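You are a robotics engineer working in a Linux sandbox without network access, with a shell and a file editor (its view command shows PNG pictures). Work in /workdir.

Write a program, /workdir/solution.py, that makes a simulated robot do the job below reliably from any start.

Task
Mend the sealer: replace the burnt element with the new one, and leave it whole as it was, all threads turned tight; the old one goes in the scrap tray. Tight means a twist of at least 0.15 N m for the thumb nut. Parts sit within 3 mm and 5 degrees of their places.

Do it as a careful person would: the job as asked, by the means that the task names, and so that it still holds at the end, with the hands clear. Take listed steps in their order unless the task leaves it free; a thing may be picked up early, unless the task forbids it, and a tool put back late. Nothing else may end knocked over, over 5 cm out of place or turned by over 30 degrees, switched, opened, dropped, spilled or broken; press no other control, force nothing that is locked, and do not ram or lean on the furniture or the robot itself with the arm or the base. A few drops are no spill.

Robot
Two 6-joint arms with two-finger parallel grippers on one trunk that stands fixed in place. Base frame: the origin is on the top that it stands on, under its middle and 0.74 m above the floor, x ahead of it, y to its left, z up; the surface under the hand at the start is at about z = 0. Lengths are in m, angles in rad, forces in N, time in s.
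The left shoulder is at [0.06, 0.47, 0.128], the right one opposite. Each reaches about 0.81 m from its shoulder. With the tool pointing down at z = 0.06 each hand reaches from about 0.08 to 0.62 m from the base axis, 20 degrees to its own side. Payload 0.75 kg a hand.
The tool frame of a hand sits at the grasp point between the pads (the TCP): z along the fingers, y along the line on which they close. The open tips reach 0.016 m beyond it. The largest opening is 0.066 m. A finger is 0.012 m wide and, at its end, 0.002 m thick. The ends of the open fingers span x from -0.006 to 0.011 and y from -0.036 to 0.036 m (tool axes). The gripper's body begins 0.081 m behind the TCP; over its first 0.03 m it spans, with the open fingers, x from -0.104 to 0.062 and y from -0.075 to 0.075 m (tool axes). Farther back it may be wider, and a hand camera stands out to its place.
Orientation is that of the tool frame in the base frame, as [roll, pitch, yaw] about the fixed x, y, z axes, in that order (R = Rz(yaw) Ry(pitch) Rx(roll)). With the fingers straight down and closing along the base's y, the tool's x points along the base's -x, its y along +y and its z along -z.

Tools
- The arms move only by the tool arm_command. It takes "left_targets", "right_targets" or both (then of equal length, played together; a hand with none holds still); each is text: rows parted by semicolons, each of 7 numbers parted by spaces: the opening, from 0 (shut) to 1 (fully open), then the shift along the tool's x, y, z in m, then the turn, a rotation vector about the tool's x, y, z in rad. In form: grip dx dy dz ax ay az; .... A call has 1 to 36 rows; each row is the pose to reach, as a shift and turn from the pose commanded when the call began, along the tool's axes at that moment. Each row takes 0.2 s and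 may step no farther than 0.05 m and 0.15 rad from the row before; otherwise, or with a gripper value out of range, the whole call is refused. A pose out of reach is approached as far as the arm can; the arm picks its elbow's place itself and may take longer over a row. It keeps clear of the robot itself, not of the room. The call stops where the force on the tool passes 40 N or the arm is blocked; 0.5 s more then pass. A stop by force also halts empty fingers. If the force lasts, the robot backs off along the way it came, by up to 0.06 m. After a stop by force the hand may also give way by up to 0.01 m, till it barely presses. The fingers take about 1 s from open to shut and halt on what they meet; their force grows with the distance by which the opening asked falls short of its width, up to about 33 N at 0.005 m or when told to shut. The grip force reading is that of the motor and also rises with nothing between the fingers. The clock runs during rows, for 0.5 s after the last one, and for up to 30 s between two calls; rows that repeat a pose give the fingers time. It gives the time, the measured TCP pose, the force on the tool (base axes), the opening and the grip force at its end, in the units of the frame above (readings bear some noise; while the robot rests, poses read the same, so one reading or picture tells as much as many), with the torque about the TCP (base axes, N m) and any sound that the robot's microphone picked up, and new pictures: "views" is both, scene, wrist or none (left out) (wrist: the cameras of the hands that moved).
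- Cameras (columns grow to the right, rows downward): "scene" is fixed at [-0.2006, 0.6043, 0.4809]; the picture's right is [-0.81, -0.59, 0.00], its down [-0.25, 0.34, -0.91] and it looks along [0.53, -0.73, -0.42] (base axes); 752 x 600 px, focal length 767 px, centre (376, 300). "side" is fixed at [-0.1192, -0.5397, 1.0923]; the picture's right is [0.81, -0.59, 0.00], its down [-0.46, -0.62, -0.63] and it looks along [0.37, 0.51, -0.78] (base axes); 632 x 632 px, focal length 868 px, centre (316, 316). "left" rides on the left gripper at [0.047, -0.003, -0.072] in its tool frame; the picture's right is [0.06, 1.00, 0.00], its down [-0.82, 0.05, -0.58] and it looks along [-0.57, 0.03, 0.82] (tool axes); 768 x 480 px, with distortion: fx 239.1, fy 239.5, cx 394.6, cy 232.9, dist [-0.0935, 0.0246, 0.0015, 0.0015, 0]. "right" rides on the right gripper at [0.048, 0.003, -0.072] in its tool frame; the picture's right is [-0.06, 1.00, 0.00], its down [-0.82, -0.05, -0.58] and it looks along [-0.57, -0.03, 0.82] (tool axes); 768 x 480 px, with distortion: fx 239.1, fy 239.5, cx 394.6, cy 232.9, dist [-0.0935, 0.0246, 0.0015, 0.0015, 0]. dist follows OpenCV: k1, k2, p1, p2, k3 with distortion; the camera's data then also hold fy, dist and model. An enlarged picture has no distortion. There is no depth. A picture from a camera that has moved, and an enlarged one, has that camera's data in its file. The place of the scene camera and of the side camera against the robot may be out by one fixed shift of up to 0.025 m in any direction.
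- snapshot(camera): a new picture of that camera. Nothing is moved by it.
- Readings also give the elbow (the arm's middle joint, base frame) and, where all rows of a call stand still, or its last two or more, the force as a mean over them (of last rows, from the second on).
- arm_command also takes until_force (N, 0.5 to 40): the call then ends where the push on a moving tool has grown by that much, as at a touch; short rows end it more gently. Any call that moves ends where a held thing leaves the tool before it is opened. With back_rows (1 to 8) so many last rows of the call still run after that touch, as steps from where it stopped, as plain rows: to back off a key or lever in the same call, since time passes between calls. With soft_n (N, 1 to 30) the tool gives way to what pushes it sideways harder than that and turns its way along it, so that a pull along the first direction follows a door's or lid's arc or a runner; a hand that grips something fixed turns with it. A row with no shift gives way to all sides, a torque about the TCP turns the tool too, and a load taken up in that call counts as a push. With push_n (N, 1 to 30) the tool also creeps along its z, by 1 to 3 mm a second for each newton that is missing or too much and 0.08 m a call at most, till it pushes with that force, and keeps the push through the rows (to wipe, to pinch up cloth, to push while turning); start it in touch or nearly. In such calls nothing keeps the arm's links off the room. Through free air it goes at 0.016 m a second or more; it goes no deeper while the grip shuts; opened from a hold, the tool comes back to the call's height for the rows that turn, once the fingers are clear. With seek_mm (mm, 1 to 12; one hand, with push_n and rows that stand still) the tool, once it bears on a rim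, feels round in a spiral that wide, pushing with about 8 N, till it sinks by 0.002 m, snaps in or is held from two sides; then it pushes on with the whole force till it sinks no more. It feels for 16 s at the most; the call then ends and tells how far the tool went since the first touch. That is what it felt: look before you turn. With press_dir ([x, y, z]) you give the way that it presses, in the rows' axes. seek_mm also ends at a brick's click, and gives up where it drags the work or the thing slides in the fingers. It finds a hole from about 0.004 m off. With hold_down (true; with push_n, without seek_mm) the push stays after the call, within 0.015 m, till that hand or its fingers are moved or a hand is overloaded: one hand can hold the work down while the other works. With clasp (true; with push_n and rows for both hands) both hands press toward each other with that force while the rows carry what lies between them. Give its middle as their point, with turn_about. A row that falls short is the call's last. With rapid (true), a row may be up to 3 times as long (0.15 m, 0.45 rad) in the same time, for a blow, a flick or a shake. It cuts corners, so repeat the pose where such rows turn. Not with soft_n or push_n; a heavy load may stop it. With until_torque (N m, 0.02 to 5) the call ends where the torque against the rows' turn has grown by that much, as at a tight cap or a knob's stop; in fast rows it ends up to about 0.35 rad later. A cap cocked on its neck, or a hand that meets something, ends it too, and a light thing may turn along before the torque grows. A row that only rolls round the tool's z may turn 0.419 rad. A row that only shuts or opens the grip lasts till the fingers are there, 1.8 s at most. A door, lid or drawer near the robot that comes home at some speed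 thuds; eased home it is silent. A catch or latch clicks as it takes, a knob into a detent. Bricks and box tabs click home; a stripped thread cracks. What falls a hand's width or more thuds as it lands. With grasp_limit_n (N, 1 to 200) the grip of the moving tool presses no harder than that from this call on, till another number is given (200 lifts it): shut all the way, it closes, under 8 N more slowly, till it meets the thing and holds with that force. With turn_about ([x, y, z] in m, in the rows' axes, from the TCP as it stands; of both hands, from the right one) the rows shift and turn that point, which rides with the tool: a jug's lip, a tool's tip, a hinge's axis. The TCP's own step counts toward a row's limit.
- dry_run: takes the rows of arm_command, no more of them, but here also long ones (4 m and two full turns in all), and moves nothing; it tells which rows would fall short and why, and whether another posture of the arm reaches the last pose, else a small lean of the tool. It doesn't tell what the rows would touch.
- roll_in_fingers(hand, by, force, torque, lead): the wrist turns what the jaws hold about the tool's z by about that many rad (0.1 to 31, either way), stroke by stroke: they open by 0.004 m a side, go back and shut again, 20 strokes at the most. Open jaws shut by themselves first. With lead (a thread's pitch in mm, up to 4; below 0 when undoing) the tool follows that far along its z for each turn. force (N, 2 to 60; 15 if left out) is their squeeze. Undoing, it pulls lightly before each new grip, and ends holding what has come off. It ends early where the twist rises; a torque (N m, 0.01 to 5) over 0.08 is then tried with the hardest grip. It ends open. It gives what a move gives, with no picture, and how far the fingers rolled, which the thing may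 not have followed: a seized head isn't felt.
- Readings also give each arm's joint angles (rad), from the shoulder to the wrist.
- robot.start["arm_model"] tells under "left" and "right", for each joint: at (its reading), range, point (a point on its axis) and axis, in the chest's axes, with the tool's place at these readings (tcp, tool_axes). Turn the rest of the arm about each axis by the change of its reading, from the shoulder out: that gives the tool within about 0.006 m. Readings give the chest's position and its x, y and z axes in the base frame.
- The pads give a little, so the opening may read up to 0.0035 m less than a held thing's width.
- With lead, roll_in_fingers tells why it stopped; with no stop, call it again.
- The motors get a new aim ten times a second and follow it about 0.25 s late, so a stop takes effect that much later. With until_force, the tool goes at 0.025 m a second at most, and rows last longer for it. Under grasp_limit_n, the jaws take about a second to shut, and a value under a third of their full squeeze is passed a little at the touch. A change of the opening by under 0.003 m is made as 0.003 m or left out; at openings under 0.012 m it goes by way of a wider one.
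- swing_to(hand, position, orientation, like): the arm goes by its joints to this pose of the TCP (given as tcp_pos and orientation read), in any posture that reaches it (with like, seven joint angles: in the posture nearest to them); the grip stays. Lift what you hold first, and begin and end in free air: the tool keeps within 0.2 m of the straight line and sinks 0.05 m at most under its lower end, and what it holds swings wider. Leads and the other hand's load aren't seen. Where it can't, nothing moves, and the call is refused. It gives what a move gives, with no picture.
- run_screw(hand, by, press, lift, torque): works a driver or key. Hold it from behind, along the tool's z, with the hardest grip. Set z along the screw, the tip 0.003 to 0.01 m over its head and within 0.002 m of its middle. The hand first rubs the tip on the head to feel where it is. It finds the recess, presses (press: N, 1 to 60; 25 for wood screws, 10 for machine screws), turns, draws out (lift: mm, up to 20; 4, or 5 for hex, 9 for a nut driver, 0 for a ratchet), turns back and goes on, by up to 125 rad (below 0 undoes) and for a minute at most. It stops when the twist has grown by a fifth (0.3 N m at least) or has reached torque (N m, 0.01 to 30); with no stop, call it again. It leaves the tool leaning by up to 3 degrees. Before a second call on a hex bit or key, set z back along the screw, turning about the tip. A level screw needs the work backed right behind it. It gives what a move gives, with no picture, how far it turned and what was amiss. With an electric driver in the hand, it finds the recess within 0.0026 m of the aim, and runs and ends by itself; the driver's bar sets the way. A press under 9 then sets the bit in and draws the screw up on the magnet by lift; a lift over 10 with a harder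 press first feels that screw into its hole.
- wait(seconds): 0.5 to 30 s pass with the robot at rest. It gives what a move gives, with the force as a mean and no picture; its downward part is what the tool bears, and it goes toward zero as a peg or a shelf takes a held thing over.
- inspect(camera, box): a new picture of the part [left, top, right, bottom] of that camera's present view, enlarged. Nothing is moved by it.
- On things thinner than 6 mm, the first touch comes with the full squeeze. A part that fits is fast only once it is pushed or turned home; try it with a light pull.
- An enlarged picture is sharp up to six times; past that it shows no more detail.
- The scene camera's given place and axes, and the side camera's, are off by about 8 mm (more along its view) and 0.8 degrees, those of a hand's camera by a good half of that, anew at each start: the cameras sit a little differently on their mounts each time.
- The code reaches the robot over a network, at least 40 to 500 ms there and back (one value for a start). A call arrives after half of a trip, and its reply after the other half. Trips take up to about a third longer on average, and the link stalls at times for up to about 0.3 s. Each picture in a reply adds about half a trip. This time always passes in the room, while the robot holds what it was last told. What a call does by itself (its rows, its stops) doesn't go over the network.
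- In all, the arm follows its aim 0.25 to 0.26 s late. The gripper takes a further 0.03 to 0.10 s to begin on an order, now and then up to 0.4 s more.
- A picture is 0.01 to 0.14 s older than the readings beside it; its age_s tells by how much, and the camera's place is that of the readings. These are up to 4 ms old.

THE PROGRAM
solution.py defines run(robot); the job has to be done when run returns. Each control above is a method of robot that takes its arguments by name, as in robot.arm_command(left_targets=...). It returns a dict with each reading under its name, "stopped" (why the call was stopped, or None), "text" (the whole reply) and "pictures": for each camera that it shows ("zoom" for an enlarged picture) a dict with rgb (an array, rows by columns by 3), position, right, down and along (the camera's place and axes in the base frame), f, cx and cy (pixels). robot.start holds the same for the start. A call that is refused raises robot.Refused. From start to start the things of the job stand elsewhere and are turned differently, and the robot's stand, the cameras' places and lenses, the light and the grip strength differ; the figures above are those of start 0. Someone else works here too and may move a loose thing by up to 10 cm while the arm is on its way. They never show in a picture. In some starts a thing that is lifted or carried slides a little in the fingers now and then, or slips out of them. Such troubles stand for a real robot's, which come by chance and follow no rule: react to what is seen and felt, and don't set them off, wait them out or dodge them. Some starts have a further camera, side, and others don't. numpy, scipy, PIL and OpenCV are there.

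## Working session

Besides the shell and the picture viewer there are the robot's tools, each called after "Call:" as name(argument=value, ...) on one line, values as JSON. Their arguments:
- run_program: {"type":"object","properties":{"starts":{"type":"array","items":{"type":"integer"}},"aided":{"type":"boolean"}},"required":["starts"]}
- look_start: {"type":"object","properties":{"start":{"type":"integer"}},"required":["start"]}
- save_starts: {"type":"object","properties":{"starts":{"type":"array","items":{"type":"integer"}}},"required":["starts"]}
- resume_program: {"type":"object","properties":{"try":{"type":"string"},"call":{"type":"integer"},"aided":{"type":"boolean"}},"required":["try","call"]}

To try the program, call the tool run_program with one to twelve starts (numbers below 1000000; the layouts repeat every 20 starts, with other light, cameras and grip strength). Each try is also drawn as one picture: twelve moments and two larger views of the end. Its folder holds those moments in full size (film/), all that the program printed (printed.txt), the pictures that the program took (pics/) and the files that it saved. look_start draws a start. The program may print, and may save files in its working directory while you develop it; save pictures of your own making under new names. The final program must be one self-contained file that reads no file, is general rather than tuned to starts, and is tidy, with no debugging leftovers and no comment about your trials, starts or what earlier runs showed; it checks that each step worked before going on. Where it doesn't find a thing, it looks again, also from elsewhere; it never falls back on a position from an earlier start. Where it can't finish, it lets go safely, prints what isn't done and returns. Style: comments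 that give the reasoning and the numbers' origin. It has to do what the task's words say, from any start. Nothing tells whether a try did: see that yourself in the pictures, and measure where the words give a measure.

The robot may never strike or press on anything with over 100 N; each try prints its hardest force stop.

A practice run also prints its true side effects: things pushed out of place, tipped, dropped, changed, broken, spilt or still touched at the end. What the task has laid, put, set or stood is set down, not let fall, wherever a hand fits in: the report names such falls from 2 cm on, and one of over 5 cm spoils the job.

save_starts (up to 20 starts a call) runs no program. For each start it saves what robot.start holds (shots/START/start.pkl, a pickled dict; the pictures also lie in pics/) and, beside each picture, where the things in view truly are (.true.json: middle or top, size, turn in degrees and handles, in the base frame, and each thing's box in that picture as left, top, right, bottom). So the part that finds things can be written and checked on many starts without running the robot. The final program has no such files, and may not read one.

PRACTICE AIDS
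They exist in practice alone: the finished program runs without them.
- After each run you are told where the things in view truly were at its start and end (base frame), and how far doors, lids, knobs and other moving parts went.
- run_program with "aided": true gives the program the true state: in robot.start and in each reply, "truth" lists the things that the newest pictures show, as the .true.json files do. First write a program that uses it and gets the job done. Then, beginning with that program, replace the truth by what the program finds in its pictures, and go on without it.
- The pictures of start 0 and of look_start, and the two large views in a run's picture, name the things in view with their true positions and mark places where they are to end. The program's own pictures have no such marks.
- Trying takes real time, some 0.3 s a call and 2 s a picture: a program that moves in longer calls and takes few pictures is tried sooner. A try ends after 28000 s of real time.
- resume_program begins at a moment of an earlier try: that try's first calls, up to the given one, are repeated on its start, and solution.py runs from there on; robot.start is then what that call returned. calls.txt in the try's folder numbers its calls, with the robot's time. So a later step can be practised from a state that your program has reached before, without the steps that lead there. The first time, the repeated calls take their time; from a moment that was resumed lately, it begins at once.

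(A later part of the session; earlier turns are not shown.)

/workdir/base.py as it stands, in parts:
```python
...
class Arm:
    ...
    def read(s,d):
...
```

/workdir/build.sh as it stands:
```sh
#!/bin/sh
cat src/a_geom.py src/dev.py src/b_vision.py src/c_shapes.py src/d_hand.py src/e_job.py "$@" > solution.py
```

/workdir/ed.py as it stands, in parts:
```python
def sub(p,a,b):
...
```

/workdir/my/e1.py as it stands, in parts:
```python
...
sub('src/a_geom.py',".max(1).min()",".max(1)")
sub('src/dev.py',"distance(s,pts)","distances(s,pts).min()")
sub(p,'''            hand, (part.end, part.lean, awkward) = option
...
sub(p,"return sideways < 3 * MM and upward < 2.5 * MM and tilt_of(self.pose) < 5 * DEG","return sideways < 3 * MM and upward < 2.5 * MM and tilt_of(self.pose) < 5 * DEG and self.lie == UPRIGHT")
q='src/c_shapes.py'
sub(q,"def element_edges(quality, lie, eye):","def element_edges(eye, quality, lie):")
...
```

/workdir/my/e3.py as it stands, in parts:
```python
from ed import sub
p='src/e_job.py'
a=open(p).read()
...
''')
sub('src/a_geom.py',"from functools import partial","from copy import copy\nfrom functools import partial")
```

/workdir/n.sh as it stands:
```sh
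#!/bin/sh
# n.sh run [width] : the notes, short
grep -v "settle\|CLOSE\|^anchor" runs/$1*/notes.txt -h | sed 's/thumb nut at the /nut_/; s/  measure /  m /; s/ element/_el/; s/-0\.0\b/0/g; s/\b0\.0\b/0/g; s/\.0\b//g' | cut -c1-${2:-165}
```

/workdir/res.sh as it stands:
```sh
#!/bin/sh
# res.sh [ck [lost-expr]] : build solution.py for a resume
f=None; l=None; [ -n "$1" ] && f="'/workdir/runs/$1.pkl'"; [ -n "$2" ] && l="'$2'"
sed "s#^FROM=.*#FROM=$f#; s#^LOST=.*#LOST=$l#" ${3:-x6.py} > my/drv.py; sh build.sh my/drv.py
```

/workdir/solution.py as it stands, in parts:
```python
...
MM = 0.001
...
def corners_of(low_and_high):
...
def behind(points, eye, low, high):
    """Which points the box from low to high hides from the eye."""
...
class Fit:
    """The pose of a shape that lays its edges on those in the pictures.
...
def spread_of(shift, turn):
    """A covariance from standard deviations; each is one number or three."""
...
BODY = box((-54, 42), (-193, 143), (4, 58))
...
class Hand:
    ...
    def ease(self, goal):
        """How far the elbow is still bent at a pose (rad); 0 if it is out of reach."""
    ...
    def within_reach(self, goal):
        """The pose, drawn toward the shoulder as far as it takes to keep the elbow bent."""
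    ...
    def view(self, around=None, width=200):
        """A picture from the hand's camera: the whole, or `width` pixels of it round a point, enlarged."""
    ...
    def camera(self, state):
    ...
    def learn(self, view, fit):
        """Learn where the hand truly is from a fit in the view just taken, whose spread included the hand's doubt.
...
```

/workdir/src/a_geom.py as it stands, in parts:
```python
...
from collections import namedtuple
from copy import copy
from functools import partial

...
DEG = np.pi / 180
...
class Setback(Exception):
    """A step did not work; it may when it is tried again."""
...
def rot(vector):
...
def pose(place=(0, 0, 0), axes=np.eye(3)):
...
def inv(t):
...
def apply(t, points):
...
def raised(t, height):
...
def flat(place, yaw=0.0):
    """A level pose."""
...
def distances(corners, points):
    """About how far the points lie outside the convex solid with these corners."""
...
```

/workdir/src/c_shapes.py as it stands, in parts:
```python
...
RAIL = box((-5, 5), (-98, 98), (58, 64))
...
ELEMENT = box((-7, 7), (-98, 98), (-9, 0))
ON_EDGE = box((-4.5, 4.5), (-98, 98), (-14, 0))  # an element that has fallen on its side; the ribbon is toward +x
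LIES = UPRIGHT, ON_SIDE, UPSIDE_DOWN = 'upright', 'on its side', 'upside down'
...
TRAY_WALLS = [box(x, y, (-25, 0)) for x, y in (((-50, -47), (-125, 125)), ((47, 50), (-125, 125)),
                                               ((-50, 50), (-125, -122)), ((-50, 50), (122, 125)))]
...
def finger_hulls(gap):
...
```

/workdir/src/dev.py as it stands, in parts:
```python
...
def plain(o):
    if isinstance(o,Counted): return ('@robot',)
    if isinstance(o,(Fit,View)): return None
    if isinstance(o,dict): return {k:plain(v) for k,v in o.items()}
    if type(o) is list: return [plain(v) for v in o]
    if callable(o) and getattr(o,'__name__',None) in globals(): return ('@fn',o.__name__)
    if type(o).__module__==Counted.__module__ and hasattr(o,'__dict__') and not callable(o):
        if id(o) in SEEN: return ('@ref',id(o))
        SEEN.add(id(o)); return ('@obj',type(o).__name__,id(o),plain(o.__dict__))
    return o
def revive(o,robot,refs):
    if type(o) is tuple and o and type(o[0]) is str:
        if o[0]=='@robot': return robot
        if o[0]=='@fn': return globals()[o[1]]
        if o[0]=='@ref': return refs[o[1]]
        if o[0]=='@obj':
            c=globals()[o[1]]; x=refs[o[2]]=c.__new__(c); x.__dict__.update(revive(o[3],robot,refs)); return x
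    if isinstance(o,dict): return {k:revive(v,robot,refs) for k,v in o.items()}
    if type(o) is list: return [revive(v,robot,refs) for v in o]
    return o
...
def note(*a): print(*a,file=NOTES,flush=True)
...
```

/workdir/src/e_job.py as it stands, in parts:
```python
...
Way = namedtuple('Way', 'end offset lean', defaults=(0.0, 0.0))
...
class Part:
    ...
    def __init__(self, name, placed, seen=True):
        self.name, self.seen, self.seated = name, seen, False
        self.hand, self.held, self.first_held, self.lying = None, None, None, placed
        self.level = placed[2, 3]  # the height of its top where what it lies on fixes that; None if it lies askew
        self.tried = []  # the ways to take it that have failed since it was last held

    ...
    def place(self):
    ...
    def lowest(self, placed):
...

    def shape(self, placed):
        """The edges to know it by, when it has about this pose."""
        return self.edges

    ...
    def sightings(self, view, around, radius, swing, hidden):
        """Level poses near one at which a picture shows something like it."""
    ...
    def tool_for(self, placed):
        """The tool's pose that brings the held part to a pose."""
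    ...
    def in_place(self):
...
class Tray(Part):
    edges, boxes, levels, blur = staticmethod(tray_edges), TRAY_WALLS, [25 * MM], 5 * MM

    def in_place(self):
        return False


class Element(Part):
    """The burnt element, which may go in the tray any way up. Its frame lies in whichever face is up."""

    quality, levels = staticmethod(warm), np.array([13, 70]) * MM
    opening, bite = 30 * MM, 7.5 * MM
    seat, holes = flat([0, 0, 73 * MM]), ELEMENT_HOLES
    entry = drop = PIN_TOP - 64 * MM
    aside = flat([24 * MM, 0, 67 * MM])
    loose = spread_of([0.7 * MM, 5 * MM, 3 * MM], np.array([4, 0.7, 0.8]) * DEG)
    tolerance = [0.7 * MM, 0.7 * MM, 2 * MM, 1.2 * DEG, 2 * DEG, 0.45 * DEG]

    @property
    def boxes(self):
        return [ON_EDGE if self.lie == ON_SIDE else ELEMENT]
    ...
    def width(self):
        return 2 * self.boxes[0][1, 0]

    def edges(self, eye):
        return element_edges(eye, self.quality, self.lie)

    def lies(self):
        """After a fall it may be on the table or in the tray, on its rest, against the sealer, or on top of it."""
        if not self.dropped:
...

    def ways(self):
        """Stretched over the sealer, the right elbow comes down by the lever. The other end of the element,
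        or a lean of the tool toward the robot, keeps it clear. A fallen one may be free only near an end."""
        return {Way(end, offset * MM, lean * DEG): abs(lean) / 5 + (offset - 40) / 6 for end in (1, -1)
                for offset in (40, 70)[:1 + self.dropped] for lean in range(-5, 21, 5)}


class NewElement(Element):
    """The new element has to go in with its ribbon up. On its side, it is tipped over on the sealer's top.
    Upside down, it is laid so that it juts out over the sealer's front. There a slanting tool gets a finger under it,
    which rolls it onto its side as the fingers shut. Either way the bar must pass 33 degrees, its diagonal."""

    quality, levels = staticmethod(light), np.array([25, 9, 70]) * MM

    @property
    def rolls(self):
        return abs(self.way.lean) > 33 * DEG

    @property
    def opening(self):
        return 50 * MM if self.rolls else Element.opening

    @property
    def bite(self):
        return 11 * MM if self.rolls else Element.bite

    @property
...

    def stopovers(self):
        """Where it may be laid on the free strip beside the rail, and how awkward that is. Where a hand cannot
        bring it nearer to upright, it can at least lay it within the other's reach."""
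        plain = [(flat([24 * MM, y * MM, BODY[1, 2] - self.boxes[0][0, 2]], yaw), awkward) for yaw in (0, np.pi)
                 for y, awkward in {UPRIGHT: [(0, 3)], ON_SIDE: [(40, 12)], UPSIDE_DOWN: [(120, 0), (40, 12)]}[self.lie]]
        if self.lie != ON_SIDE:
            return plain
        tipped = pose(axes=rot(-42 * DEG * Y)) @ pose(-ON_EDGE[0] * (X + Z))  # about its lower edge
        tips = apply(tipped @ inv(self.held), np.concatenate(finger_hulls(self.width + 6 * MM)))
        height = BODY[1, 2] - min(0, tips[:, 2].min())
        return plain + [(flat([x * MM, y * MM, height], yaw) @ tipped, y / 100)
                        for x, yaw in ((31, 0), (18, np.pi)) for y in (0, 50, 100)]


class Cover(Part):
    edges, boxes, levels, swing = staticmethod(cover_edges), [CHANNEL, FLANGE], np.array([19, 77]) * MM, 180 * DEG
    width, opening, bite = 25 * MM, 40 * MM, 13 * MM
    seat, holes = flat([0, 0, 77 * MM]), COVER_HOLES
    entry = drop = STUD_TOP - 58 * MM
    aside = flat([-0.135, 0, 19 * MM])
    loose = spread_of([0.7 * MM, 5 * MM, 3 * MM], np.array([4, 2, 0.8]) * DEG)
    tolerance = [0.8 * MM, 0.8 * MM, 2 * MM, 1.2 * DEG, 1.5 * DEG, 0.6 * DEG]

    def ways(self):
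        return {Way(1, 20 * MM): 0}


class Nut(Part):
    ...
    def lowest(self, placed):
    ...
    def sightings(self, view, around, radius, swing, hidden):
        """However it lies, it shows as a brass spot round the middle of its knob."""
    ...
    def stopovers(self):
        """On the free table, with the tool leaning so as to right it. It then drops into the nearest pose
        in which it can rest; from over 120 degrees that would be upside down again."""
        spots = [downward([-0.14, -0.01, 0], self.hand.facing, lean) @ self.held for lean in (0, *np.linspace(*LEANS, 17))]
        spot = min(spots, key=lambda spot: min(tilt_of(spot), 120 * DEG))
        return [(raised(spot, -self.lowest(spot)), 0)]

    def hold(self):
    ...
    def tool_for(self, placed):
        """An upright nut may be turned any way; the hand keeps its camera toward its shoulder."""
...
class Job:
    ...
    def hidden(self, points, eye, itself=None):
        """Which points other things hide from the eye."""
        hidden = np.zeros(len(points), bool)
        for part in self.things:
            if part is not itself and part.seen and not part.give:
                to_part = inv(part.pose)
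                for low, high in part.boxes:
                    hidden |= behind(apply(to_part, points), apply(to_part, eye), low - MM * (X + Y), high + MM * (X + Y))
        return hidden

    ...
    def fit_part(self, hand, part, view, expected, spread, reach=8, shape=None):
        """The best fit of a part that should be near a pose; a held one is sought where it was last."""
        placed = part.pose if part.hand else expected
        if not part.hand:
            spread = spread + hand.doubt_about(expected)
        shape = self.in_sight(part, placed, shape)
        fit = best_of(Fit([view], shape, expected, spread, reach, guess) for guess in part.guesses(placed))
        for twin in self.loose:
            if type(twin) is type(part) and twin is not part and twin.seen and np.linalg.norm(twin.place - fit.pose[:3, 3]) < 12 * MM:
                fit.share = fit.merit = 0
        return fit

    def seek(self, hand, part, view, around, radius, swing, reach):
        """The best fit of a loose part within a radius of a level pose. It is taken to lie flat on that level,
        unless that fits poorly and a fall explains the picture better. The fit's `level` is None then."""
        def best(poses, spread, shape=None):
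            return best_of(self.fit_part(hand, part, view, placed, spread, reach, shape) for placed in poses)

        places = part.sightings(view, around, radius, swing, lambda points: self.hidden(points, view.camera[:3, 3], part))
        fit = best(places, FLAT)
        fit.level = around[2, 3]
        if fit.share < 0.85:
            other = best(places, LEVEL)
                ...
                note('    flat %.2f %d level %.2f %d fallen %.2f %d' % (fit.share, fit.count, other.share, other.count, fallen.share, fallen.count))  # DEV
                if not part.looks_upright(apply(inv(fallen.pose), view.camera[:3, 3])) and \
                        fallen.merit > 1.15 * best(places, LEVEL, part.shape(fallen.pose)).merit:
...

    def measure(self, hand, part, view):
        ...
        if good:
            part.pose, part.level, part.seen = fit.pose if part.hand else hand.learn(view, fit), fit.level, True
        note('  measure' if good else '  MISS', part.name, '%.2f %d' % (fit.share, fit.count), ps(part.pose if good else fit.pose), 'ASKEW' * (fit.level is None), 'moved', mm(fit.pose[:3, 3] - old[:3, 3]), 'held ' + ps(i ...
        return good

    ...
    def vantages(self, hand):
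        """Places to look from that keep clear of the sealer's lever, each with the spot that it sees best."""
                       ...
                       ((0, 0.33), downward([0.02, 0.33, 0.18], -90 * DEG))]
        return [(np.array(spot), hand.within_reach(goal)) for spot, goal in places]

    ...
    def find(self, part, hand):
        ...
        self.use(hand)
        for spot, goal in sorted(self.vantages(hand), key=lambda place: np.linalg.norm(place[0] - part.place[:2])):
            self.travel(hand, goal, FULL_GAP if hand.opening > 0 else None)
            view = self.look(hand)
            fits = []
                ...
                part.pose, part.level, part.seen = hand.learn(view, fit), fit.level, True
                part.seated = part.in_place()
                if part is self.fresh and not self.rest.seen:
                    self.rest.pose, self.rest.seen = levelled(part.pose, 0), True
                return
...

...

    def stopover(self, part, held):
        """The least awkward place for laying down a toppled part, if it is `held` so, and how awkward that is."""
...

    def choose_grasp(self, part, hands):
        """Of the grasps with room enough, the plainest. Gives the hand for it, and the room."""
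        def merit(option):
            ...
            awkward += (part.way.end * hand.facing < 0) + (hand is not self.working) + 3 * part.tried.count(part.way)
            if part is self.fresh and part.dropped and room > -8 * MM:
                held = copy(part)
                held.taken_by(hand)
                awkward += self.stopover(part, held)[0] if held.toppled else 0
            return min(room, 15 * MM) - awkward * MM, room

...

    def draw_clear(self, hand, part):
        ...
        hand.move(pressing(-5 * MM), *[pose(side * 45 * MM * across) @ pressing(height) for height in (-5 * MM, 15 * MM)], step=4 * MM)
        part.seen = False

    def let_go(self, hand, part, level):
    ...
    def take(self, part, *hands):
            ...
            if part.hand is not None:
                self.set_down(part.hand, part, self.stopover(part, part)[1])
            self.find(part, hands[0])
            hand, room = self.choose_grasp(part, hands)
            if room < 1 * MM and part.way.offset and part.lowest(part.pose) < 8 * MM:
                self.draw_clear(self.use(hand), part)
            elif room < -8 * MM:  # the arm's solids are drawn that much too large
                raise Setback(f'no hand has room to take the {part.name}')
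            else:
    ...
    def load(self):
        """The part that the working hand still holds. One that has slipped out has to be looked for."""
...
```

```bash
cd /workdir && cat > my/e4.py <<'EOF'
from ed import sub
p='src/e_job.py'
sub(p,"for lean in range(-5, 21, 5)}","for lean in range(-20, 21, 5)}")
sub(p,"    opening, bite = 30 * MM, 7.5 * MM\n","    bite = 7.5 * MM\n")
sub(p,'''        return 2 * self.boxes[0][1, 0]

''','''        return 2 * self.boxes[0][1, 0]

    @property
    def opening(self):
        return self.width + 16 * MM

''')
sub(p,"return 50 * MM if self.rolls else Element.opening","return 50 * MM if self.rolls else super().opening")
sub(p,"if room < 1 * MM and part.way.offset and part.lowest(part.pose) < 8 * MM:","by_the_wall = part.lowest(part.pose) < 8 * MM and distances(corners_of(BODY), part.place[None]) < 40 * MM\n            if room < 1 * MM and part.way.offset and by_the_wall:")
EOF
PYTHONPATH=. python my/e4.py; ./res.sh 042_start7/ck_6 "" x10.py; grep -n "^FROM\|^LOST\|^DROPS" solution.py
```

```text
2024:FROM='/workdir/runs/042_start7/ck_6.pkl'
2025:LOST=None
2040:DROPS=[(85,0,130,0,0),(24,0,72,0,42),(-130,0,130,20,30)]
```

Call:
resume_program(try="042_start7", call=224, aided=true)

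```text
start 7: the program crashed; ended at 404 s after 27 calls; force stops 0; side effects: none; picture: runs/044_start7/film.png
truly, at the start (base frame, m): new element middle [0.465, -0.102, 0.021], turned -89.0 degrees; element cover middle [0.278, -0.065, 0.067], turned -90.0 degrees; thumb nut middle [0.263, 0.005, 0.07], turned -90.0 degrees; thumb nut middle [0.263, -0.135, 0.07], turned -90.0 degrees; burnt element middle [0.297, -0.065, 0.069], turned -90.0 degrees; scrap top [0.327, 0.175, 0.004], turned -90.0 degrees; spare sealer arm middle [0.297, -0.35, 0.25], turned to 125.0 degrees (shut 0.0, open 125.0); spare sealer middle [0.291, -0.09, 0.056], turned -90.0 degrees; scrap tray middle [0.327, 0.175, 0.013], turned -90.0 degrees; element rest middle [0.465, -0.102, 0.008], turned -89.0 degrees; leaflet middle [0.648, 0.002, 0.133], turned -91.0 degrees; bottle cap middle [0.237, 0.405, 0.011], turned 90.0 degrees; refill bottle middle [0.327, 0.465, 0.07], turned -168.0 degrees; refill bottle middle [0.412, 0.465, 0.07], turned -121.0 degrees
truly, at the end (base frame, m): new element middle [0.38, -0.065, 0.005], turned -90.0 degrees; element cover middle [0.142, -0.069, 0.009], turned -89.0 degrees; thumb nut middle [0.129, -0.211, 0.009], turned -67.0 degrees; thumb nut middle [0.179, -0.206, 0.009], turned -23.0 degrees; burnt element middle [0.329, 0.176, 0.009], turned 0.0 degrees; scrap top [0.327, 0.175, 0.004], turned -90.0 degrees; spare sealer middle [0.289, -0.09, 0.056], turned -89.0 degrees; spare sealer arm middle [0.298, -0.35, 0.25], turned to 125.0 degrees (shut 0.0, open 125.0); bottle cap middle [0.237, 0.405, 0.011], turned 90.0 degrees; element rest middle [0.465, -0.102, 0.008], turned -89.0 degrees; scrap tray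 middle [0.327, 0.175, 0.013], turned -90.0 degrees; bottle cap middle [0.237, 0.465, 0.011], turned 90.0 degrees; refill bottle middle [0.327, 0.465, 0.07], turned -168.0 degrees; bottle cap middle [0.237, 0.525, 0.011], turned 90.0 degrees; refill bottle middle [0.412, 0.465, 0.07], turned -121.0 degrees; refill bottle middle [0.327, 0.55, 0.07], turned 98.0 degrees
truly, parts that move: spare sealer arm turns from 0 (shut) to 125 (open) degrees: 125 at the start, 125 to 125 on the way, 125 at the end
held upright TRUE [170.8 -40.1] top 51 yaw -1 tilt 18 call 240
drop (85, 0, 130, 0, 0) TRUE [85.4 -1.6] top 9 yaw -1 tilt 0
Traceback (most recent call last):
  File "solution.py", line 2067, in run
    save('d%d'%n,robot,[job,k])
    ~~~~^^^^^^^^^^^^^^^^^^^^^^^
  File "solution.py", line 187, in save
    pickle.dump((robot.n,st,plain(things)),open('ck_%s.pkl'%name,'wb')); note('CHECKPOINT',name,'call',robot.n)
    ~~~~~~~~~~~^^^^^^^^^^^^^^^^^^^^^^^^^^^^^^^^^^^^^^^^^^^^^^^^^^^^^^^^
_pickle.PicklingError: Can't pickle <class '<run_path>.Way'>: import of module '<run_path>' failed
```

```bash
cd /workdir && cat > my/e5.py <<'EOF'
from ed import sub
p='src/dev.py'
sub(p,"    if isinstance(o,(Fit,View)): return None\n","    if isinstance(o,(Fit,View)): return None\n    if type(o).__name__=='Way': return ('@way',tuple(o))\n")
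sub(p,"        if o[0]=='@fn'","        if o[0]=='@way': return Way(*o[1])\n        if o[0]=='@fn'")
sub('x10.py',"DROPS=[(85,0,130,0,0),(24,0,72,0,42),(-130,0,130,20,30)]","DROPS=[(95,0,130,0,35),(100,-20,120,15,-42),(90,0,125,-15,20)]")
EOF
PYTHONPATH=. python my/e5.py; ./res.sh 042_start7/ck_6 "" x10.py
```

```text
(no output)
```

Call:
resume_program(try="042_start7", call=224, aided=true)

```text
start 7: the program crashed; ended at 395 s after 19 calls; force stops 0; side effects: sp arm is still touched; sp heater is still touched; picture: runs/045_start7/film.png
truly, at the start (base frame, m): new element middle [0.465, -0.102, 0.021], turned -89.0 degrees; element cover middle [0.278, -0.065, 0.067], turned -90.0 degrees; thumb nut middle [0.263, 0.005, 0.07], turned -90.0 degrees; thumb nut middle [0.263, -0.135, 0.07], turned -90.0 degrees; burnt element middle [0.297, -0.065, 0.069], turned -90.0 degrees; scrap top [0.327, 0.175, 0.004], turned -90.0 degrees; spare sealer arm middle [0.297, -0.35, 0.25], turned to 125.0 degrees (shut 0.0, open 125.0); spare sealer middle [0.291, -0.09, 0.056], turned -90.0 degrees; scrap tray middle [0.327, 0.175, 0.013], turned -90.0 degrees; element rest middle [0.465, -0.102, 0.008], turned -89.0 degrees; leaflet middle [0.648, 0.002, 0.133], turned -91.0 degrees; bottle cap middle [0.237, 0.405, 0.011], turned 90.0 degrees; refill bottle middle [0.327, 0.465, 0.07], turned -168.0 degrees; refill bottle middle [0.412, 0.465, 0.07], turned -121.0 degrees
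truly, at the end (base frame, m): new element middle [0.352, -0.112, 0.13], turned -88.0 degrees; element cover middle [0.142, -0.069, 0.009], turned -89.0 degrees; thumb nut middle [0.129, -0.211, 0.009], turned -67.0 degrees; thumb nut middle [0.179, -0.206, 0.009], turned -23.0 degrees; burnt element middle [0.329, 0.176, 0.009], turned 0.0 degrees; scrap top [0.327, 0.175, 0.004], turned -90.0 degrees; spare sealer middle [0.281, -0.093, 0.056], turned -86.0 degrees; element rest middle [0.465, -0.102, 0.008], turned -89.0 degrees; bottle cap middle [0.237, 0.405, 0.011], turned 90.0 degrees; scrap tray middle [0.327, 0.175, 0.013], turned -90.0 degrees; leaflet middle [0.648, 0.002, 0.133], turned -91.0 degrees; bottle cap middle [0.237, 0.465, 0.011], turned 90.0 degrees; refill bottle middle [0.327, 0.465, 0.07], turned -168.0 degrees; spare sealer arm middle [0.306, -0.352, 0.25], turned to 125.0 degrees (shut 0.0, open 125.0); bottle cap middle [0.237, 0.525, 0.011], turned 90.0 degrees; refill bottle middle [0.412, 0.465, 0.07], turned -121.0 degrees
truly, parts that move: spare sealer arm turns from 0 (shut) to 125 (open) degrees: 125 at the start, 125 to 125 on the way, 125 at the end
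held upright TRUE [169.8 -40.1] top 51 yaw -1 tilt 17 call 240
Traceback (most recent call last):
  File "solution.py", line 2066, in run
    h.take(robot.wait(seconds=1)); h.move(h.tool@pose(-25*MM*Z)); job.recover()
                                   ~~~~~~^^^^^^^^^^^^^^^^^^^^^^^
  File "solution.py", line 976, in move
    a, b = route[-1], self.must_reach(goal)
                      ~~~~~~~~~~~~~~~^^^^^^
  File "solution.py", line 825, in must_reach
    raise Setback(f'the {self.side} hand cannot reach where it has to go')
<run_path>.Setback: the right hand cannot reach where it has to go
```

```bash
cd /workdir && sed -i 's/^DROPS=.*/DROPS=[(95,0,110,0,-45),(100,20,120,15,-60),(90,10,125,-15,-25)]/' x10.py && sed -i 's/h.move(h.tool@pose(-25\*MM\*Z)); job.recover()/h.move(h.within_reach(h.tool@pose(-25*MM*Z))); job.recover()/' x10.py; ./res.sh 042_start7/ck_6 "" x10.py
```

```text
(no output)
```

Call:
resume_program(try="042_start7", call=224, aided=true)

```text
start 7: the program ran to its end; ended at 465 s after 44 calls; force stops 0; side effects: none; picture: runs/046_start7/film.png
truly, at the start (base frame, m): new element middle [0.465, -0.102, 0.021], turned -89.0 degrees; element cover middle [0.278, -0.065, 0.067], turned -90.0 degrees; thumb nut middle [0.263, 0.005, 0.07], turned -90.0 degrees; thumb nut middle [0.263, -0.135, 0.07], turned -90.0 degrees; burnt element middle [0.297, -0.065, 0.069], turned -90.0 degrees; scrap top [0.327, 0.175, 0.004], turned -90.0 degrees; spare sealer arm middle [0.297, -0.35, 0.25], turned to 125.0 degrees (shut 0.0, open 125.0); spare sealer middle [0.291, -0.09, 0.056], turned -90.0 degrees; scrap tray middle [0.327, 0.175, 0.013], turned -90.0 degrees; element rest middle [0.465, -0.102, 0.008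], turned -89.0 degrees; leaflet middle [0.648, 0.002, 0.133], turned -91.0 degrees; bottle cap middle [0.237, 0.405, 0.011], turned 90.0 degrees; refill bottle middle [0.327, 0.465, 0.07], turned -168.0 degrees; refill bottle middle [0.412, 0.465, 0.07], turned -121.0 degrees
truly, at the end (base frame, m): new element middle [0.361, -0.087, 0.005], turned -94.0 degrees; element cover middle [0.142, -0.069, 0.009], turned -89.0 degrees; thumb nut middle [0.129, -0.211, 0.009], turned -67.0 degrees; thumb nut middle [0.179, -0.206, 0.009], turned -23.0 degrees; burnt element middle [0.329, 0.176, 0.009], turned 0.0 degrees; scrap top [0.327, 0.175, 0.004], turned -90.0 degrees; spare sealer middle [0.289, -0.09, 0.056], turned -89.0 degrees; spare sealer arm middle [0.298, -0.35, 0.25], turned to 125.0 degrees (shut 0.0, open 125.0); element rest middle [0.465, -0.102, 0.008], turned -89.0 degrees; bottle cap middle [0.237, 0.405, 0.011], turned 90.0 degrees; scrap tray middle [0.327, 0.175, 0.013], turned -90.0 degrees; bottle cap middle [0.237, 0.465, 0.011], turned 90.0 degrees; refill bottle middle [0.327, 0.465, 0.07], turned -168.0 degrees; bottle cap middle [0.237, 0.525, 0.011], turned 90.0 degrees; refill bottle middle [0.412, 0.465, 0.07], turned -121.0 degrees; refill bottle middle [0.327, 0.55, 0.07], turned 98.0 degrees
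truly, parts that move: spare sealer arm turns from 0 (shut) to 125 (open) degrees: 125 at the start, 125 to 125 on the way, 125 at the end
held upright TRUE [169.8 -40.1] top 51 yaw 0 tilt 17 call 241
drop (95, 0, 110, 0, -45) TRUE [66.0 -23.3] top 9 yaw -5 tilt 0
SETBACK take : no hand has room to take the new element call 256
SETBACK take : no hand has room to take the new element call 260
SETBACK take : no hand has room to take the new element call 264
SETBACK take : no hand has room to take the new element call 268
FAILED
```

```bash
cd /workdir && ./n.sh 046 190 | sed -n '/take 1/,$p' | head -30
```

```text
===== take 1 pic 9
look 9 r 1.00 148 moved [-0.6 0.1 -0.1] [28.9 -39.7 149.1][28.2 -0.4] gap 66 
    flat 0.45 81 level 0.47 85 fallen 0.46 81
  find new_el upright [10] 0.45 81 [321.2 1.8 10.3][0 0 -86.1]  TRUE [66 -23.3] top 9 yaw -5 tilt 0
    flat 0.63 82 level 0.81 105 fallen 0.82 106
  find new_el on its side [15] 0.81 105 [312.3 -154.4 26.6][0 0 74.7] ASKEW TRUE [66 -23.3] top 9 yaw -5 tilt 0
    flat 0.46 64 level 0.46 63 fallen 0.46 64
  find new_el upside down [10] 0.46 64 [254.8 -47.1 10.1][0 0 -1.3]  TRUE [66 -23.3] top 9 yaw -5 tilt 0
    flat 0.56 103 level 0.50 112 fallen 0.49 111
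  find new_el upright [25] 0.56 103 [322.6 1.3 25.5][0 0 -85.9]  TRUE [66 -23.3] top 9 yaw -5 tilt 0
    flat 0.83 100 level 0.82 106 fallen 0.92 109
  find new_el on its side [30] 0.92 109 [319.7 -155.8 31.7][-5.1 -3.4 75.4] ASKEW TRUE [66 -23.3] top 9 yaw -5 tilt 0
    flat 0.48 61 level 0.47 60 fallen 0.49 63
  find new_el upside down [25] 0.48 61 [308.6 6 25][0 0 -89.6]  TRUE [66 -23.3] top 9 yaw -5 tilt 0
    flat 0.51 111 level 0.52 112 fallen 0.56 106
  find new_el upright [45] 0.51 111 [317.8 -148.6 44.9][0 0 75.9]  TRUE [66 -23.3] top 9 yaw -5 tilt 0
    flat 0.71 75 level 0.71 84 fallen 0.71 75
  find new_el on its side [50] 0.71 75 [292.2 3.8 49.9][0 0 -85.9]  TRUE [66 -23.3] top 9 yaw -5 tilt 0
    flat 0.54 73 level 0.55 72 fallen 0.58 77
  find new_el upside down [45] 0.54 73 [283.3 -140.8 45][0 0 74.5]  TRUE [66 -23.3] top 9 yaw -5 tilt 0
    flat 0.48 92 level 0.52 93 fallen 0.54 101
  find new_el upright [69] 0.48 92 [248.9 -6 68.4][0 0 -86.1]  TRUE [66 -23.3] top 9 yaw -5 tilt 0
  find new_el on its side [74] 0.94 93 [-4.1 5.1 74.1][0 0 0]  TRUE [66 -23.3] top 9 yaw -5 tilt 0
    flat 0.70 91 level 0.69 90 fallen 0.71 87
  find new_el upside down [69] 0.70 91 [245 -126.7 68.2][0 0 74.6]  TRUE [66 -23.3] top 9 yaw -5 tilt 0
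grasp right (Way(end=1, offset=0.04, lean=0.3490658503988659), 4) [-30.5 -26.5]
SETBACK no hand has room to take the new_el call 256
sealer 0.94 194 [-0.6 -0.6 -0.3][-0.1 0.2 0]
look 10 r 0.92 190 moved [-1.5 0.9 0.3] [-20 -37.6 187.3][0.2 0] gap 66 
grasp right (Way(end=1, offset=0.04, lean=0.3490658503988659), 4) [-30.3 -26.3]
```

```bash
cd /workdir && cat > my/e6.py <<'EOF'
from ed import sub
p='src/e_job.py'
a=open(p).read()
i=a.index('''    def ways(self):
        ends = [end for end in (1, -1) if apply'''); j=a.index("class Cover(Part)")
a=a[:i]+'''    def ways(self):
        if self.lie == UPSIDE_DOWN and np.linalg.norm(self.place - self.jutting[:3, 3]) < 15 * MM:
            return {Way(-1, 70 * MM, -45 * DEG): 0}
        return super().ways()

    def taken_by(self, hand):
        self.toppled = self.lie != UPRIGHT or self.way.offset > 40 * MM
        if self.toppled:  # its ends look alike, so they are named to suit the hand
            self.way = self.way._replace(end=np.sign(hand.facing))
        super().taken_by(hand)
        if self.rolls:
            self.lie, self.held = ON_SIDE, self.held @ pose((ELEMENT - ON_EDGE)[0, 2] / 2 * Z)
            self.first_held = self.held

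    def stopover(self):
        """If this hand cannot lay it so that it juts out, it lays it where the other can take it."""
        if self.lie == ON_SIDE:
            tipped = pose(axes=rot(-42 * DEG * Y)) @ pose(-ON_EDGE[0] * (X + Z))  # about its lower edge
            fingers = apply(tipped @ inv(self.held), np.concatenate(finger_hulls(self.width + 6 * MM)))
            return pose([31 * MM, 0, BODY[1, 2] - min(0, fingers[:, 2].min())]) @ tipped
        if self.lie == UPSIDE_DOWN and self.hand.ease(self.tool_for(self.jutting)) > 0.45:
            return self.jutting
        return self.aside


'''+a[j:]
i=a.index("    def stopover(self, part, held):"); j=a.index("    def choose_grasp(")
a=a[:i]+a[j:]
open(p,'w').write(a)
sub(p,'''    """The new element has to go in with its ribbon up. On its side, it is tipped over on the sealer's top.
    Upside down, it is laid so that it juts out over the sealer's front. There a slanting tool gets a finger under it,
    which rolls it onto its side as the fingers shut. Either way the bar must pass 33 degrees, its diagonal."""

    quality, levels = staticmethod(light), np.array([25, 9, 70]) * MM
''','''    """The new element has to go in with its ribbon up. Found on its side, it is tipped over on the sealer's top.
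    Upside down, it is laid so that it juts out over the sealer's front. There a slanting tool gets a finger under it,
    which rolls it onto its side as the fingers shut; it is then tipped on the same way round. Each time, the slant
    is about 10 degrees more than that of the bar's diagonal, which is 33."""

    quality, levels = staticmethod(light), np.array([25, 9, 70]) * MM
    jutting = flat([24 * MM, 120 * MM, 67 * MM])
''')
sub(p,"    def stopovers(self):\n","    def stopover(self):\n")
sub(p,"        return [(raised(spot, -self.lowest(spot)), 0)]\n","        return raised(spot, -self.lowest(spot))\n")
sub(p,"self.stopover(part, part)[1])","part.stopover())")
sub(p,'''            if part is self.fresh and part.dropped and room > -8 * MM:
                held = copy(part)
                held.taken_by(hand)
                awkward += self.stopover(part, held)[0] if held.toppled else 0
''','''            awkward += 6 * (part.lie == UPSIDE_DOWN and hand is self.right)  # the left one will have to turn it over
''')
sub('src/a_geom.py',"from copy import copy\n","")
sub('src/c_shapes.py',"  # an element that has fallen on its side; the ribbon is toward +x","  # an element that has fallen on its side")
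# rail mask, reach limit, twins, vantage order
sub(p,'''        hidden = np.zeros(len(points), bool)
''','''        hidden = np.zeros(len(points), bool)
        if isinstance(itself, Element) and itself.lie != UPRIGHT and itself.hand is None:
            # Without its ribbon it looks like the rail, so whatever is seen against that is left out.
            hidden |= behind(eye + 9 * (points - eye), eye, RAIL[0] - 2 * MM, RAIL[1] + 2 * MM)
''')
sub(p,'''            if type(twin) is type(part) and twin is not part and twin.seen and np.linalg.norm(twin.place - fit.pose[:3, 3]) < 12 * MM:
                fit.share = fit.merit = 0
''','''            if twin is not part and twin.seen and twin.holes is part.holes and \\
                    np.linalg.norm(twin.place - fit.pose[:3, 3]) < 12 * MM:
                fit.share = fit.merit = 0
''')
sub(p,"edges, boxes, levels, blur = staticmethod(tray_edges), TRAY_WALLS, [25 * MM], 5 * MM","edges, boxes, levels, blur, holes = staticmethod(tray_edges), TRAY_WALLS, [25 * MM], 5 * MM, None")
sub(p,'''        places = part.sightings(view, around, radius, swing, lambda points: self.hidden(points, view.camera[:3, 3], part))
''','''        def hidden(points):
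            """Beyond the arms' reach stands a leaflet, whose lines look like bars."""
            on_table = points + (points - eye) * points[:, 2:] / (eye[2] - points[:, 2:])
            return self.hidden(points, eye, part) | (on_table[:, 0] > 0.25)

        eye = view.camera[:3, 3]
        places = part.sightings(view, around, radius, swing, hidden)
''')
sub(p,"apply(inv(fallen.pose), view.camera[:3, 3])","apply(inv(fallen.pose), eye)")
sub(p,'''        for spot, goal in sorted(self.vantages(hand), key=lambda place: np.linalg.norm(place[0] - part.place[:2])):
''','''        for spot, goal in sorted(self.vantages(hand),
                                 key=lambda place: part.tried.count(place[0]) + np.linalg.norm(place[0] - part.place[:2])):
''')
sub(p,"return [(np.array(spot), hand.within_reach(goal))","return [(spot, hand.within_reach(goal))")
sub(p,'''                part.seated = part.in_place()
                if part is self.fresh''','''                part.seated = part.in_place()
                part.tried.append(spot)
                if part is self.fresh''')
sub(p,"# the ways to take it that have failed since it was last held","# the places to look from and the ways to take it that have been tried since it was last held")
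sub(p,'''                raise Setback(f'no hand has room''','''                part.seen = False
                raise Setback(f'no hand has room''')
sub(p,'''            part.pose, part.level, part.seen = fit.pose if part.hand else hand.learn(view, fit), fit.level, True
''','''            part.pose, part.level, part.seen = fit.pose if part.hand else hand.learn(view, fit), fit.level, True
            part.tell_lie(view)
''')
sub(p,'''                part.seated = part.in_place()
                part.tried''','''                part.tell_lie(view)
                part.seated = part.in_place()
                part.tried''')
sub(p,'''    def shape(self, placed):
        """The edges to know it by''','''    def tell_lie(self, view):
        """See which face is up, if its outline leaves that open."""

    def shape(self, placed):
        """The edges to know it by''')
sub(p,'''    def ways(self):
        if self.lie == UPSIDE_DOWN and np''','''    def tell_lie(self, view):
        if self.dropped and self.hand is None and self.lie != ON_SIDE:
            ribbon = Fit([view], ribbon_edges, self.pose, spread_of(0.3 * MM, 0.2 * DEG), 2)
            note('  ribbon %.2f %d' % (ribbon.share, ribbon.visible))  # DEV
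            if ribbon.visible > 20:
                self.lie = UPRIGHT if ribbon.share > 0.4 else UPSIDE_DOWN

    def ways(self):
        if self.lie == UPSIDE_DOWN and np''')
EOF
PYTHONPATH=. python my/e6.py; python - <<'EOF'
import json,glob,numpy as np
out=[]
for d in sorted(glob.glob('/workdir/shots/*')):
    T={}
    for f in glob.glob(d+'/pics/*.true.json'):
        j=json.load(open(f)); j=j if isinstance(j,list) else j.get('things',j)
        for t in j: T[t['name']]=t
    if 'spare sealer' not in T: continue
    s=T['spare sealer']; k='centre' if 'centre' in s else 'middle'; a=np.radians(s['yaw']+90); R=np.array([[np.cos(a),np.sin(a)],[-np.sin(a),np.cos(a)]])
    f=lambda n: np.round((R@(np.array(T[n][k][:2])-s[k][:2])-[.006,.025])*1e3).astype(int).tolist() if n in T else None
    out.append('%s rest%s leaf%s'%(d.split('/')[-1],f('element rest'),f('leaflet')))
print('; '.join(out).replace(' ',''))
EOF
grep CHECKPOINT runs/046*/notes.txt; ./res.sh 046_start7/ck_d0 "" x10.py; sed -i 's/^DROPS=.*/DROPS=[(100,20,120,15,-60),(110,10,125,-15,-25)]/' solution.py
```

```text
0rest[135,40]leaf[294,-37];1rest[139,-124]leaf[324,7];10rest[126,41]leaf[280,56];11rest[87,59]leaf[332,-57];12rest[111,-24]leaf[276,-155];13rest[129,28]leaf[326,-61];14rest[90,-80]leaf[305,-13];15rest[161,21]leaf[326,-158];16rest[125,-92]leaf[330,38];17rest[89,55]leaf[281,-72];18rest[142,-98]leaf[333,36];19rest[99,-71]leaf[292,-161];2rest[113,-35]leaf[270,-65];3rest[111,50]leaf[290,-107];4rest[121,-42]leaf[276,-68];5rest[169,31]leaf[320,-135];6rest[115,-82]leaf[345,-119];7rest[168,-37]leaf[351,67];8rest[148,-62]leaf[344,-108];9rest[125,-84]leaf[284,5]
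CHECKPOINT d0 call 254
```

Call:
resume_program(try="046_start7", call=254, aided=true)

```text
start 7: the program ran to its end; ended at 673 s after 116 calls; force stops 0; side effects: none; picture: runs/047_start7/film.png
truly, at the start (base frame, m): new element middle [0.465, -0.102, 0.021], turned -89.0 degrees; element cover middle [0.278, -0.065, 0.067], turned -90.0 degrees; thumb nut middle [0.263, 0.005, 0.07], turned -90.0 degrees; thumb nut middle [0.263, -0.135, 0.07], turned -90.0 degrees; burnt element middle [0.297, -0.065, 0.069], turned -90.0 degrees; scrap top [0.327, 0.175, 0.004], turned -90.0 degrees; spare sealer arm middle [0.297, -0.35, 0.25], turned to 125.0 degrees (shut 0.0, open 125.0); spare sealer middle [0.291, -0.09, 0.056], turned -90.0 degrees; scrap tray middle [0.327, 0.175, 0.013], turned -90.0 degrees; element rest middle [0.465, -0.102, 0.008], turned -89.0 degrees; leaflet middle [0.648, 0.002, 0.133], turned -91.0 degrees; bottle cap middle [0.237, 0.405, 0.011], turned 90.0 degrees; refill bottle middle [0.327, 0.465, 0.07], turned -168.0 degrees; refill bottle middle [0.412, 0.465, 0.07], turned -121.0 degrees
truly, at the end (base frame, m): new element middle [0.476, -0.098, 0.021], turned -84.0 degrees; element cover middle [0.122, -0.081, 0.009], turned -74.0 degrees; thumb nut middle [0.129, -0.211, 0.009], turned -67.0 degrees; thumb nut middle [0.179, -0.206, 0.009], turned -23.0 degrees; burnt element middle [0.329, 0.176, 0.009], turned 0.0 degrees; scrap top [0.327, 0.175, 0.004], turned -90.0 degrees; element rest middle [0.465, -0.102, 0.008], turned -89.0 degrees; leaflet middle [0.648, 0.002, 0.133], turned -91.0 degrees; bottle cap middle [0.237, 0.405, 0.011], turned 90.0 degrees; scrap tray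 middle [0.327, 0.175, 0.013], turned -90.0 degrees; spare sealer middle [0.247, -0.11, 0.056], turned -71.0 degrees; bottle cap middle [0.237, 0.465, 0.011], turned 90.0 degrees; refill bottle middle [0.327, 0.465, 0.07], turned -168.0 degrees; spare sealer arm middle [0.336, -0.355, 0.25], turned to 125.0 degrees (shut 0.0, open 125.0); bottle cap middle [0.237, 0.525, 0.011], turned 90.0 degrees; refill bottle middle [0.412, 0.465, 0.07], turned -121.0 degrees
truly, parts that move: spare sealer arm turns from 0 (shut) to 125 (open) degrees: 125 at the start, 125 to 125 on the way, 125 at the end
SETBACK take : the fingers missed the new element call 288
SETBACK take : the new element is not where it was call 295
SETBACK take : the fingers missed the new element call 333
SETBACK take : the fingers missed the new element call 370
FAILED
```

```bash
cd /workdir && ./n.sh 047 175 | grep -v "^    flat" | awk '/  find /{ if ($0 ~ / 0\.[7-9][0-9] | 1 /) print; next} {print}' | head -64
```

```text
===== take 0 pic 0
look 0 r 0.00 0 moved [0 0 0] [214.8 -36.8 119.3][25.7 -17.8] gap 65.8 SEALER AT (0.279, -0.094, -85, 0)
  find new_el upright [10] 1.00 125 [183.2 -41.8 19.4][0.3 -0.1 5.7] ASKEW TRUE [189.9 -46.2] top 25 yaw 1 tilt 0
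  find new_el on its side [15] 0.57 43 [190.5 -46.4 14.8][0.1 0 5.6]  TRUE [189.9 -46.2] top 25 yaw 1 tilt 0
  find new_el upside down [10] 0.99 75 [181.6 -35.5 24.8][0.2 -0.1 5.7] ASKEW TRUE [189.9 -46.2] top 25 yaw 1 tilt 0
  find new_el upright [25] 1.00 122 [182 -36.3 24][0.1 -0.1 5.7]  TRUE [189.9 -46.2] top 25 yaw 1 tilt 0
  find new_el on its side [30] 0.62 41 [177.3 -27.2 31][-0.4 0 5.8]  TRUE [189.9 -46.2] top 25 yaw 1 tilt 0
  find new_el upside down [25] 1.00 76 [181.2 -34.2 25.9][0.1 -0.1 5.7]  TRUE [189.9 -46.2] top 25 yaw 1 tilt 0
  find new_el upright [45] 1.00 119 [181.2 -32.8 26.7][-0.2 0 5.7] ASKEW TRUE [189.9 -46.2] top 25 yaw 1 tilt 0
  find new_el on its side [50] 0.78 39 [176.2 -5.5 50][0 0 5.6]  TRUE [189.9 -46.2] top 25 yaw 1 tilt 0
  find new_el upside down [45] 1.00 74 [179.9 -28.3 30.5][-0.2 0.2 5.7] ASKEW TRUE [189.9 -46.2] top 25 yaw 1 tilt 0
  find new_el upright [69] 0.22 30 [176.6 -133.5 67][-4.9 -5.3 4.8] ASKEW TRUE [189.9 -46.2] top 25 yaw 1 tilt 0
  find new_el on its side [74] 1.00 50 [168.6 22.7 74][0.1 0 5.7]  TRUE [189.9 -46.2] top 25 yaw 1 tilt 0
  find new_el upside down [69] 0.42 23 [167.9 15.8 68.6][0.1 0 5.6]  TRUE [189.9 -46.2] top 25 yaw 1 tilt 0
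  ribbon 1.00 38
grasp right (Way(end=-1, offset=0.04, lean=0.3490658503988659), 4) [10 18.1]
look 1 r 0.00 0 moved [0 0 0] [262.1 -80.9 141.4][22.6 -21.7] gap 29.9 SEALER AT (0.247, -0.11, -72, 0)
  ribbon 1.00 18
  m new_el 0.82 62 [181.1 -42 18.7][-0.3 3.1 5.2] ASKEW moved [-2.5 3.3 -0.2]  TRUE [215.5 -84.4] top 25 yaw -12 tilt 0
look 2 r 0.00 0 moved [0 0 0] [263.1 -82.5 144.8][22.8 -21.8] gap 29.9 
  ribbon 1.00 18
  m new_el 0.97 72 [181.1 -42.5 18][-0.5 10.6 5.3] ASKEW moved [-0.1 -0.7 -0.9]  TRUE [215.5 -84.4] top 25 yaw -12 tilt 0
look 3 r 0.00 0 moved [0 0 0] [267.7 -99.4 129.1][24 -29.7] gap 29.9 SEALER AT (0.247, -0.11, -71, 0)
  MISS new_el 0.89 25 [180.7 -44.9 10.6][-4.6 12.8 4.4] ASKEW moved [-0.4 -2.4 -7.4]  TRUE [214.4 -88.2] top 25 yaw -13 tilt 0
  grasp off by [1.2 23.9 -95.7][-9.5 4.6 0.8]
  gap [0]
SETBACK the fingers missed the new_el call 288
sealer 0.99 245 [-48.7 -19.7 -0.6][-0.2 0.1 17.8]
look 4 r 0.99 246 moved [-0.4 -0.6 0.5] [6.6 -39 259.5][8.9 2.6] gap 65.8 
grasp right (Way(end=1, offset=0.04, lean=0.17453292519943295), 2) [13 16]
look 5 r 0.90 55 moved [0.8 0.4 0.1] [186 -89.5 168.3][8.4 2.6] gap 29.9 
  MISS new_el 0.18 38 [189.2 -52.4 10.3][0 0 -13.8]  moved [8 -9.9 -7.7]  TRUE [214.4 -88.2] top 25 yaw -13 tilt 0
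SETBACK the new_el is not where it was call 295
sealer 1.00 238 [0.2 0.9 0.2][0.1 -0.2 0.1]
look 6 r 1.00 238 moved [0.3 0.2 -0.1] [-33.7 -49.7 251.2][8.4 2.3] gap 65.8 
look 7 r 1.00 174 moved [0 0.4 1.5] [71.3 -9.3 235.5][8.8 2.6] gap 65.8 
  find new_el upright [10] 0.87 187 [227.4 -87.7 9.9][0 0 -12.4]  TRUE [214.4 -88.2] top 25 yaw -13 tilt 0
  ribbon 0.92 62
grasp right (Way(end=1, offset=0.04, lean=0.2617993877991494), 3) [12 15.5]
look 8 r 0.00 0 moved [0 0 0] [218.4 -133 162.8][22.8 -0.8] gap 29.9 
  ribbon 0.86 42
  m new_el 0.95 131 [217.7 -84.5 10.1][0 0 -12.3]  moved [-9.9 0.9 0.7]  TRUE [214.4 -88.2] top 25 yaw -13 tilt 0
look 9 r 0.00 0 moved [0 0 0] [211.9 -128.3 131.4][22.6 -0.9] gap 29.9 
  ribbon 0.83 36
  m new_el 0.91 110 [217.9 -85.1 10.1][0 0 -12.2]  moved [0.6 -0.5 1]  TRUE [214.4 -88.2] top 25 yaw -13 tilt 0
look 10 r 0.00 0 moved [0 0 0] [210.2 -126.9 112.6][18 -2] gap 29.9 
  ribbon 0.80 30
  m new_el 0.87 109 [217.4 -85.7 10.2][0 0 -12.5]  moved [-0.2 -0.5 1.3]  TRUE [214.4 -88.2] top 25 yaw -13 tilt 0
  grasp off by [-2 -30.2 -87.9][7.8 -5 1]
  gap [0]
SETBACK the fingers missed the new_el call 333
sealer 1.00 237 [-0.9 0.7 -1.1][0.1 0.1 0.1]
look 11 r 1.00 238 moved [-0.6 -0.2 0.8] [-32.6 -52.5 252.1][8.6 2.3] gap 65.8 
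grasp right (Way(end=-1, offset=0.04, lean=0.17453292519943295), 2) [12 21.1]
look 12 r 1.00 5 moved [0 0 0] [226.8 -53.1 164.3][17.9 0.2] gap 29.9 
  ribbon 0.97 40
  m new_el 0.97 150 [213.8 -90.7 10.4][-0.1 0.1 -12.2]  moved [-3.1 -7.5 3.8]  TRUE [214.4 -88.2] top 25 yaw -13 tilt 0
look 13 r 0.00 0 moved [0 0 0] [228.9 -55 137.9][19.4 1.2] gap 29.9 
  ribbon 1.00 35
  m new_el 0.97 142 [213.3 -91.3 10.3][0 0.1 -12.2]  moved [-0.3 -0.4 0.9]  TRUE [214.4 -88.2] top 25 yaw -13 tilt 0
look 14 r 0.00 0 moved [0 0 0] [229.1 -58 118.9][16.1 0.9] gap 29.9 
  ribbon 0.97 40
  m new_el 0.97 144 [212.9 -91.9 10.2][0 0 -12.3]  moved [-0.3 -0.6 0.3]  TRUE [214.4 -88.2] top 25 yaw -13 tilt 0
  grasp off by [1.5 27.4 -97.8][-6.5 5.2 0.9]
```

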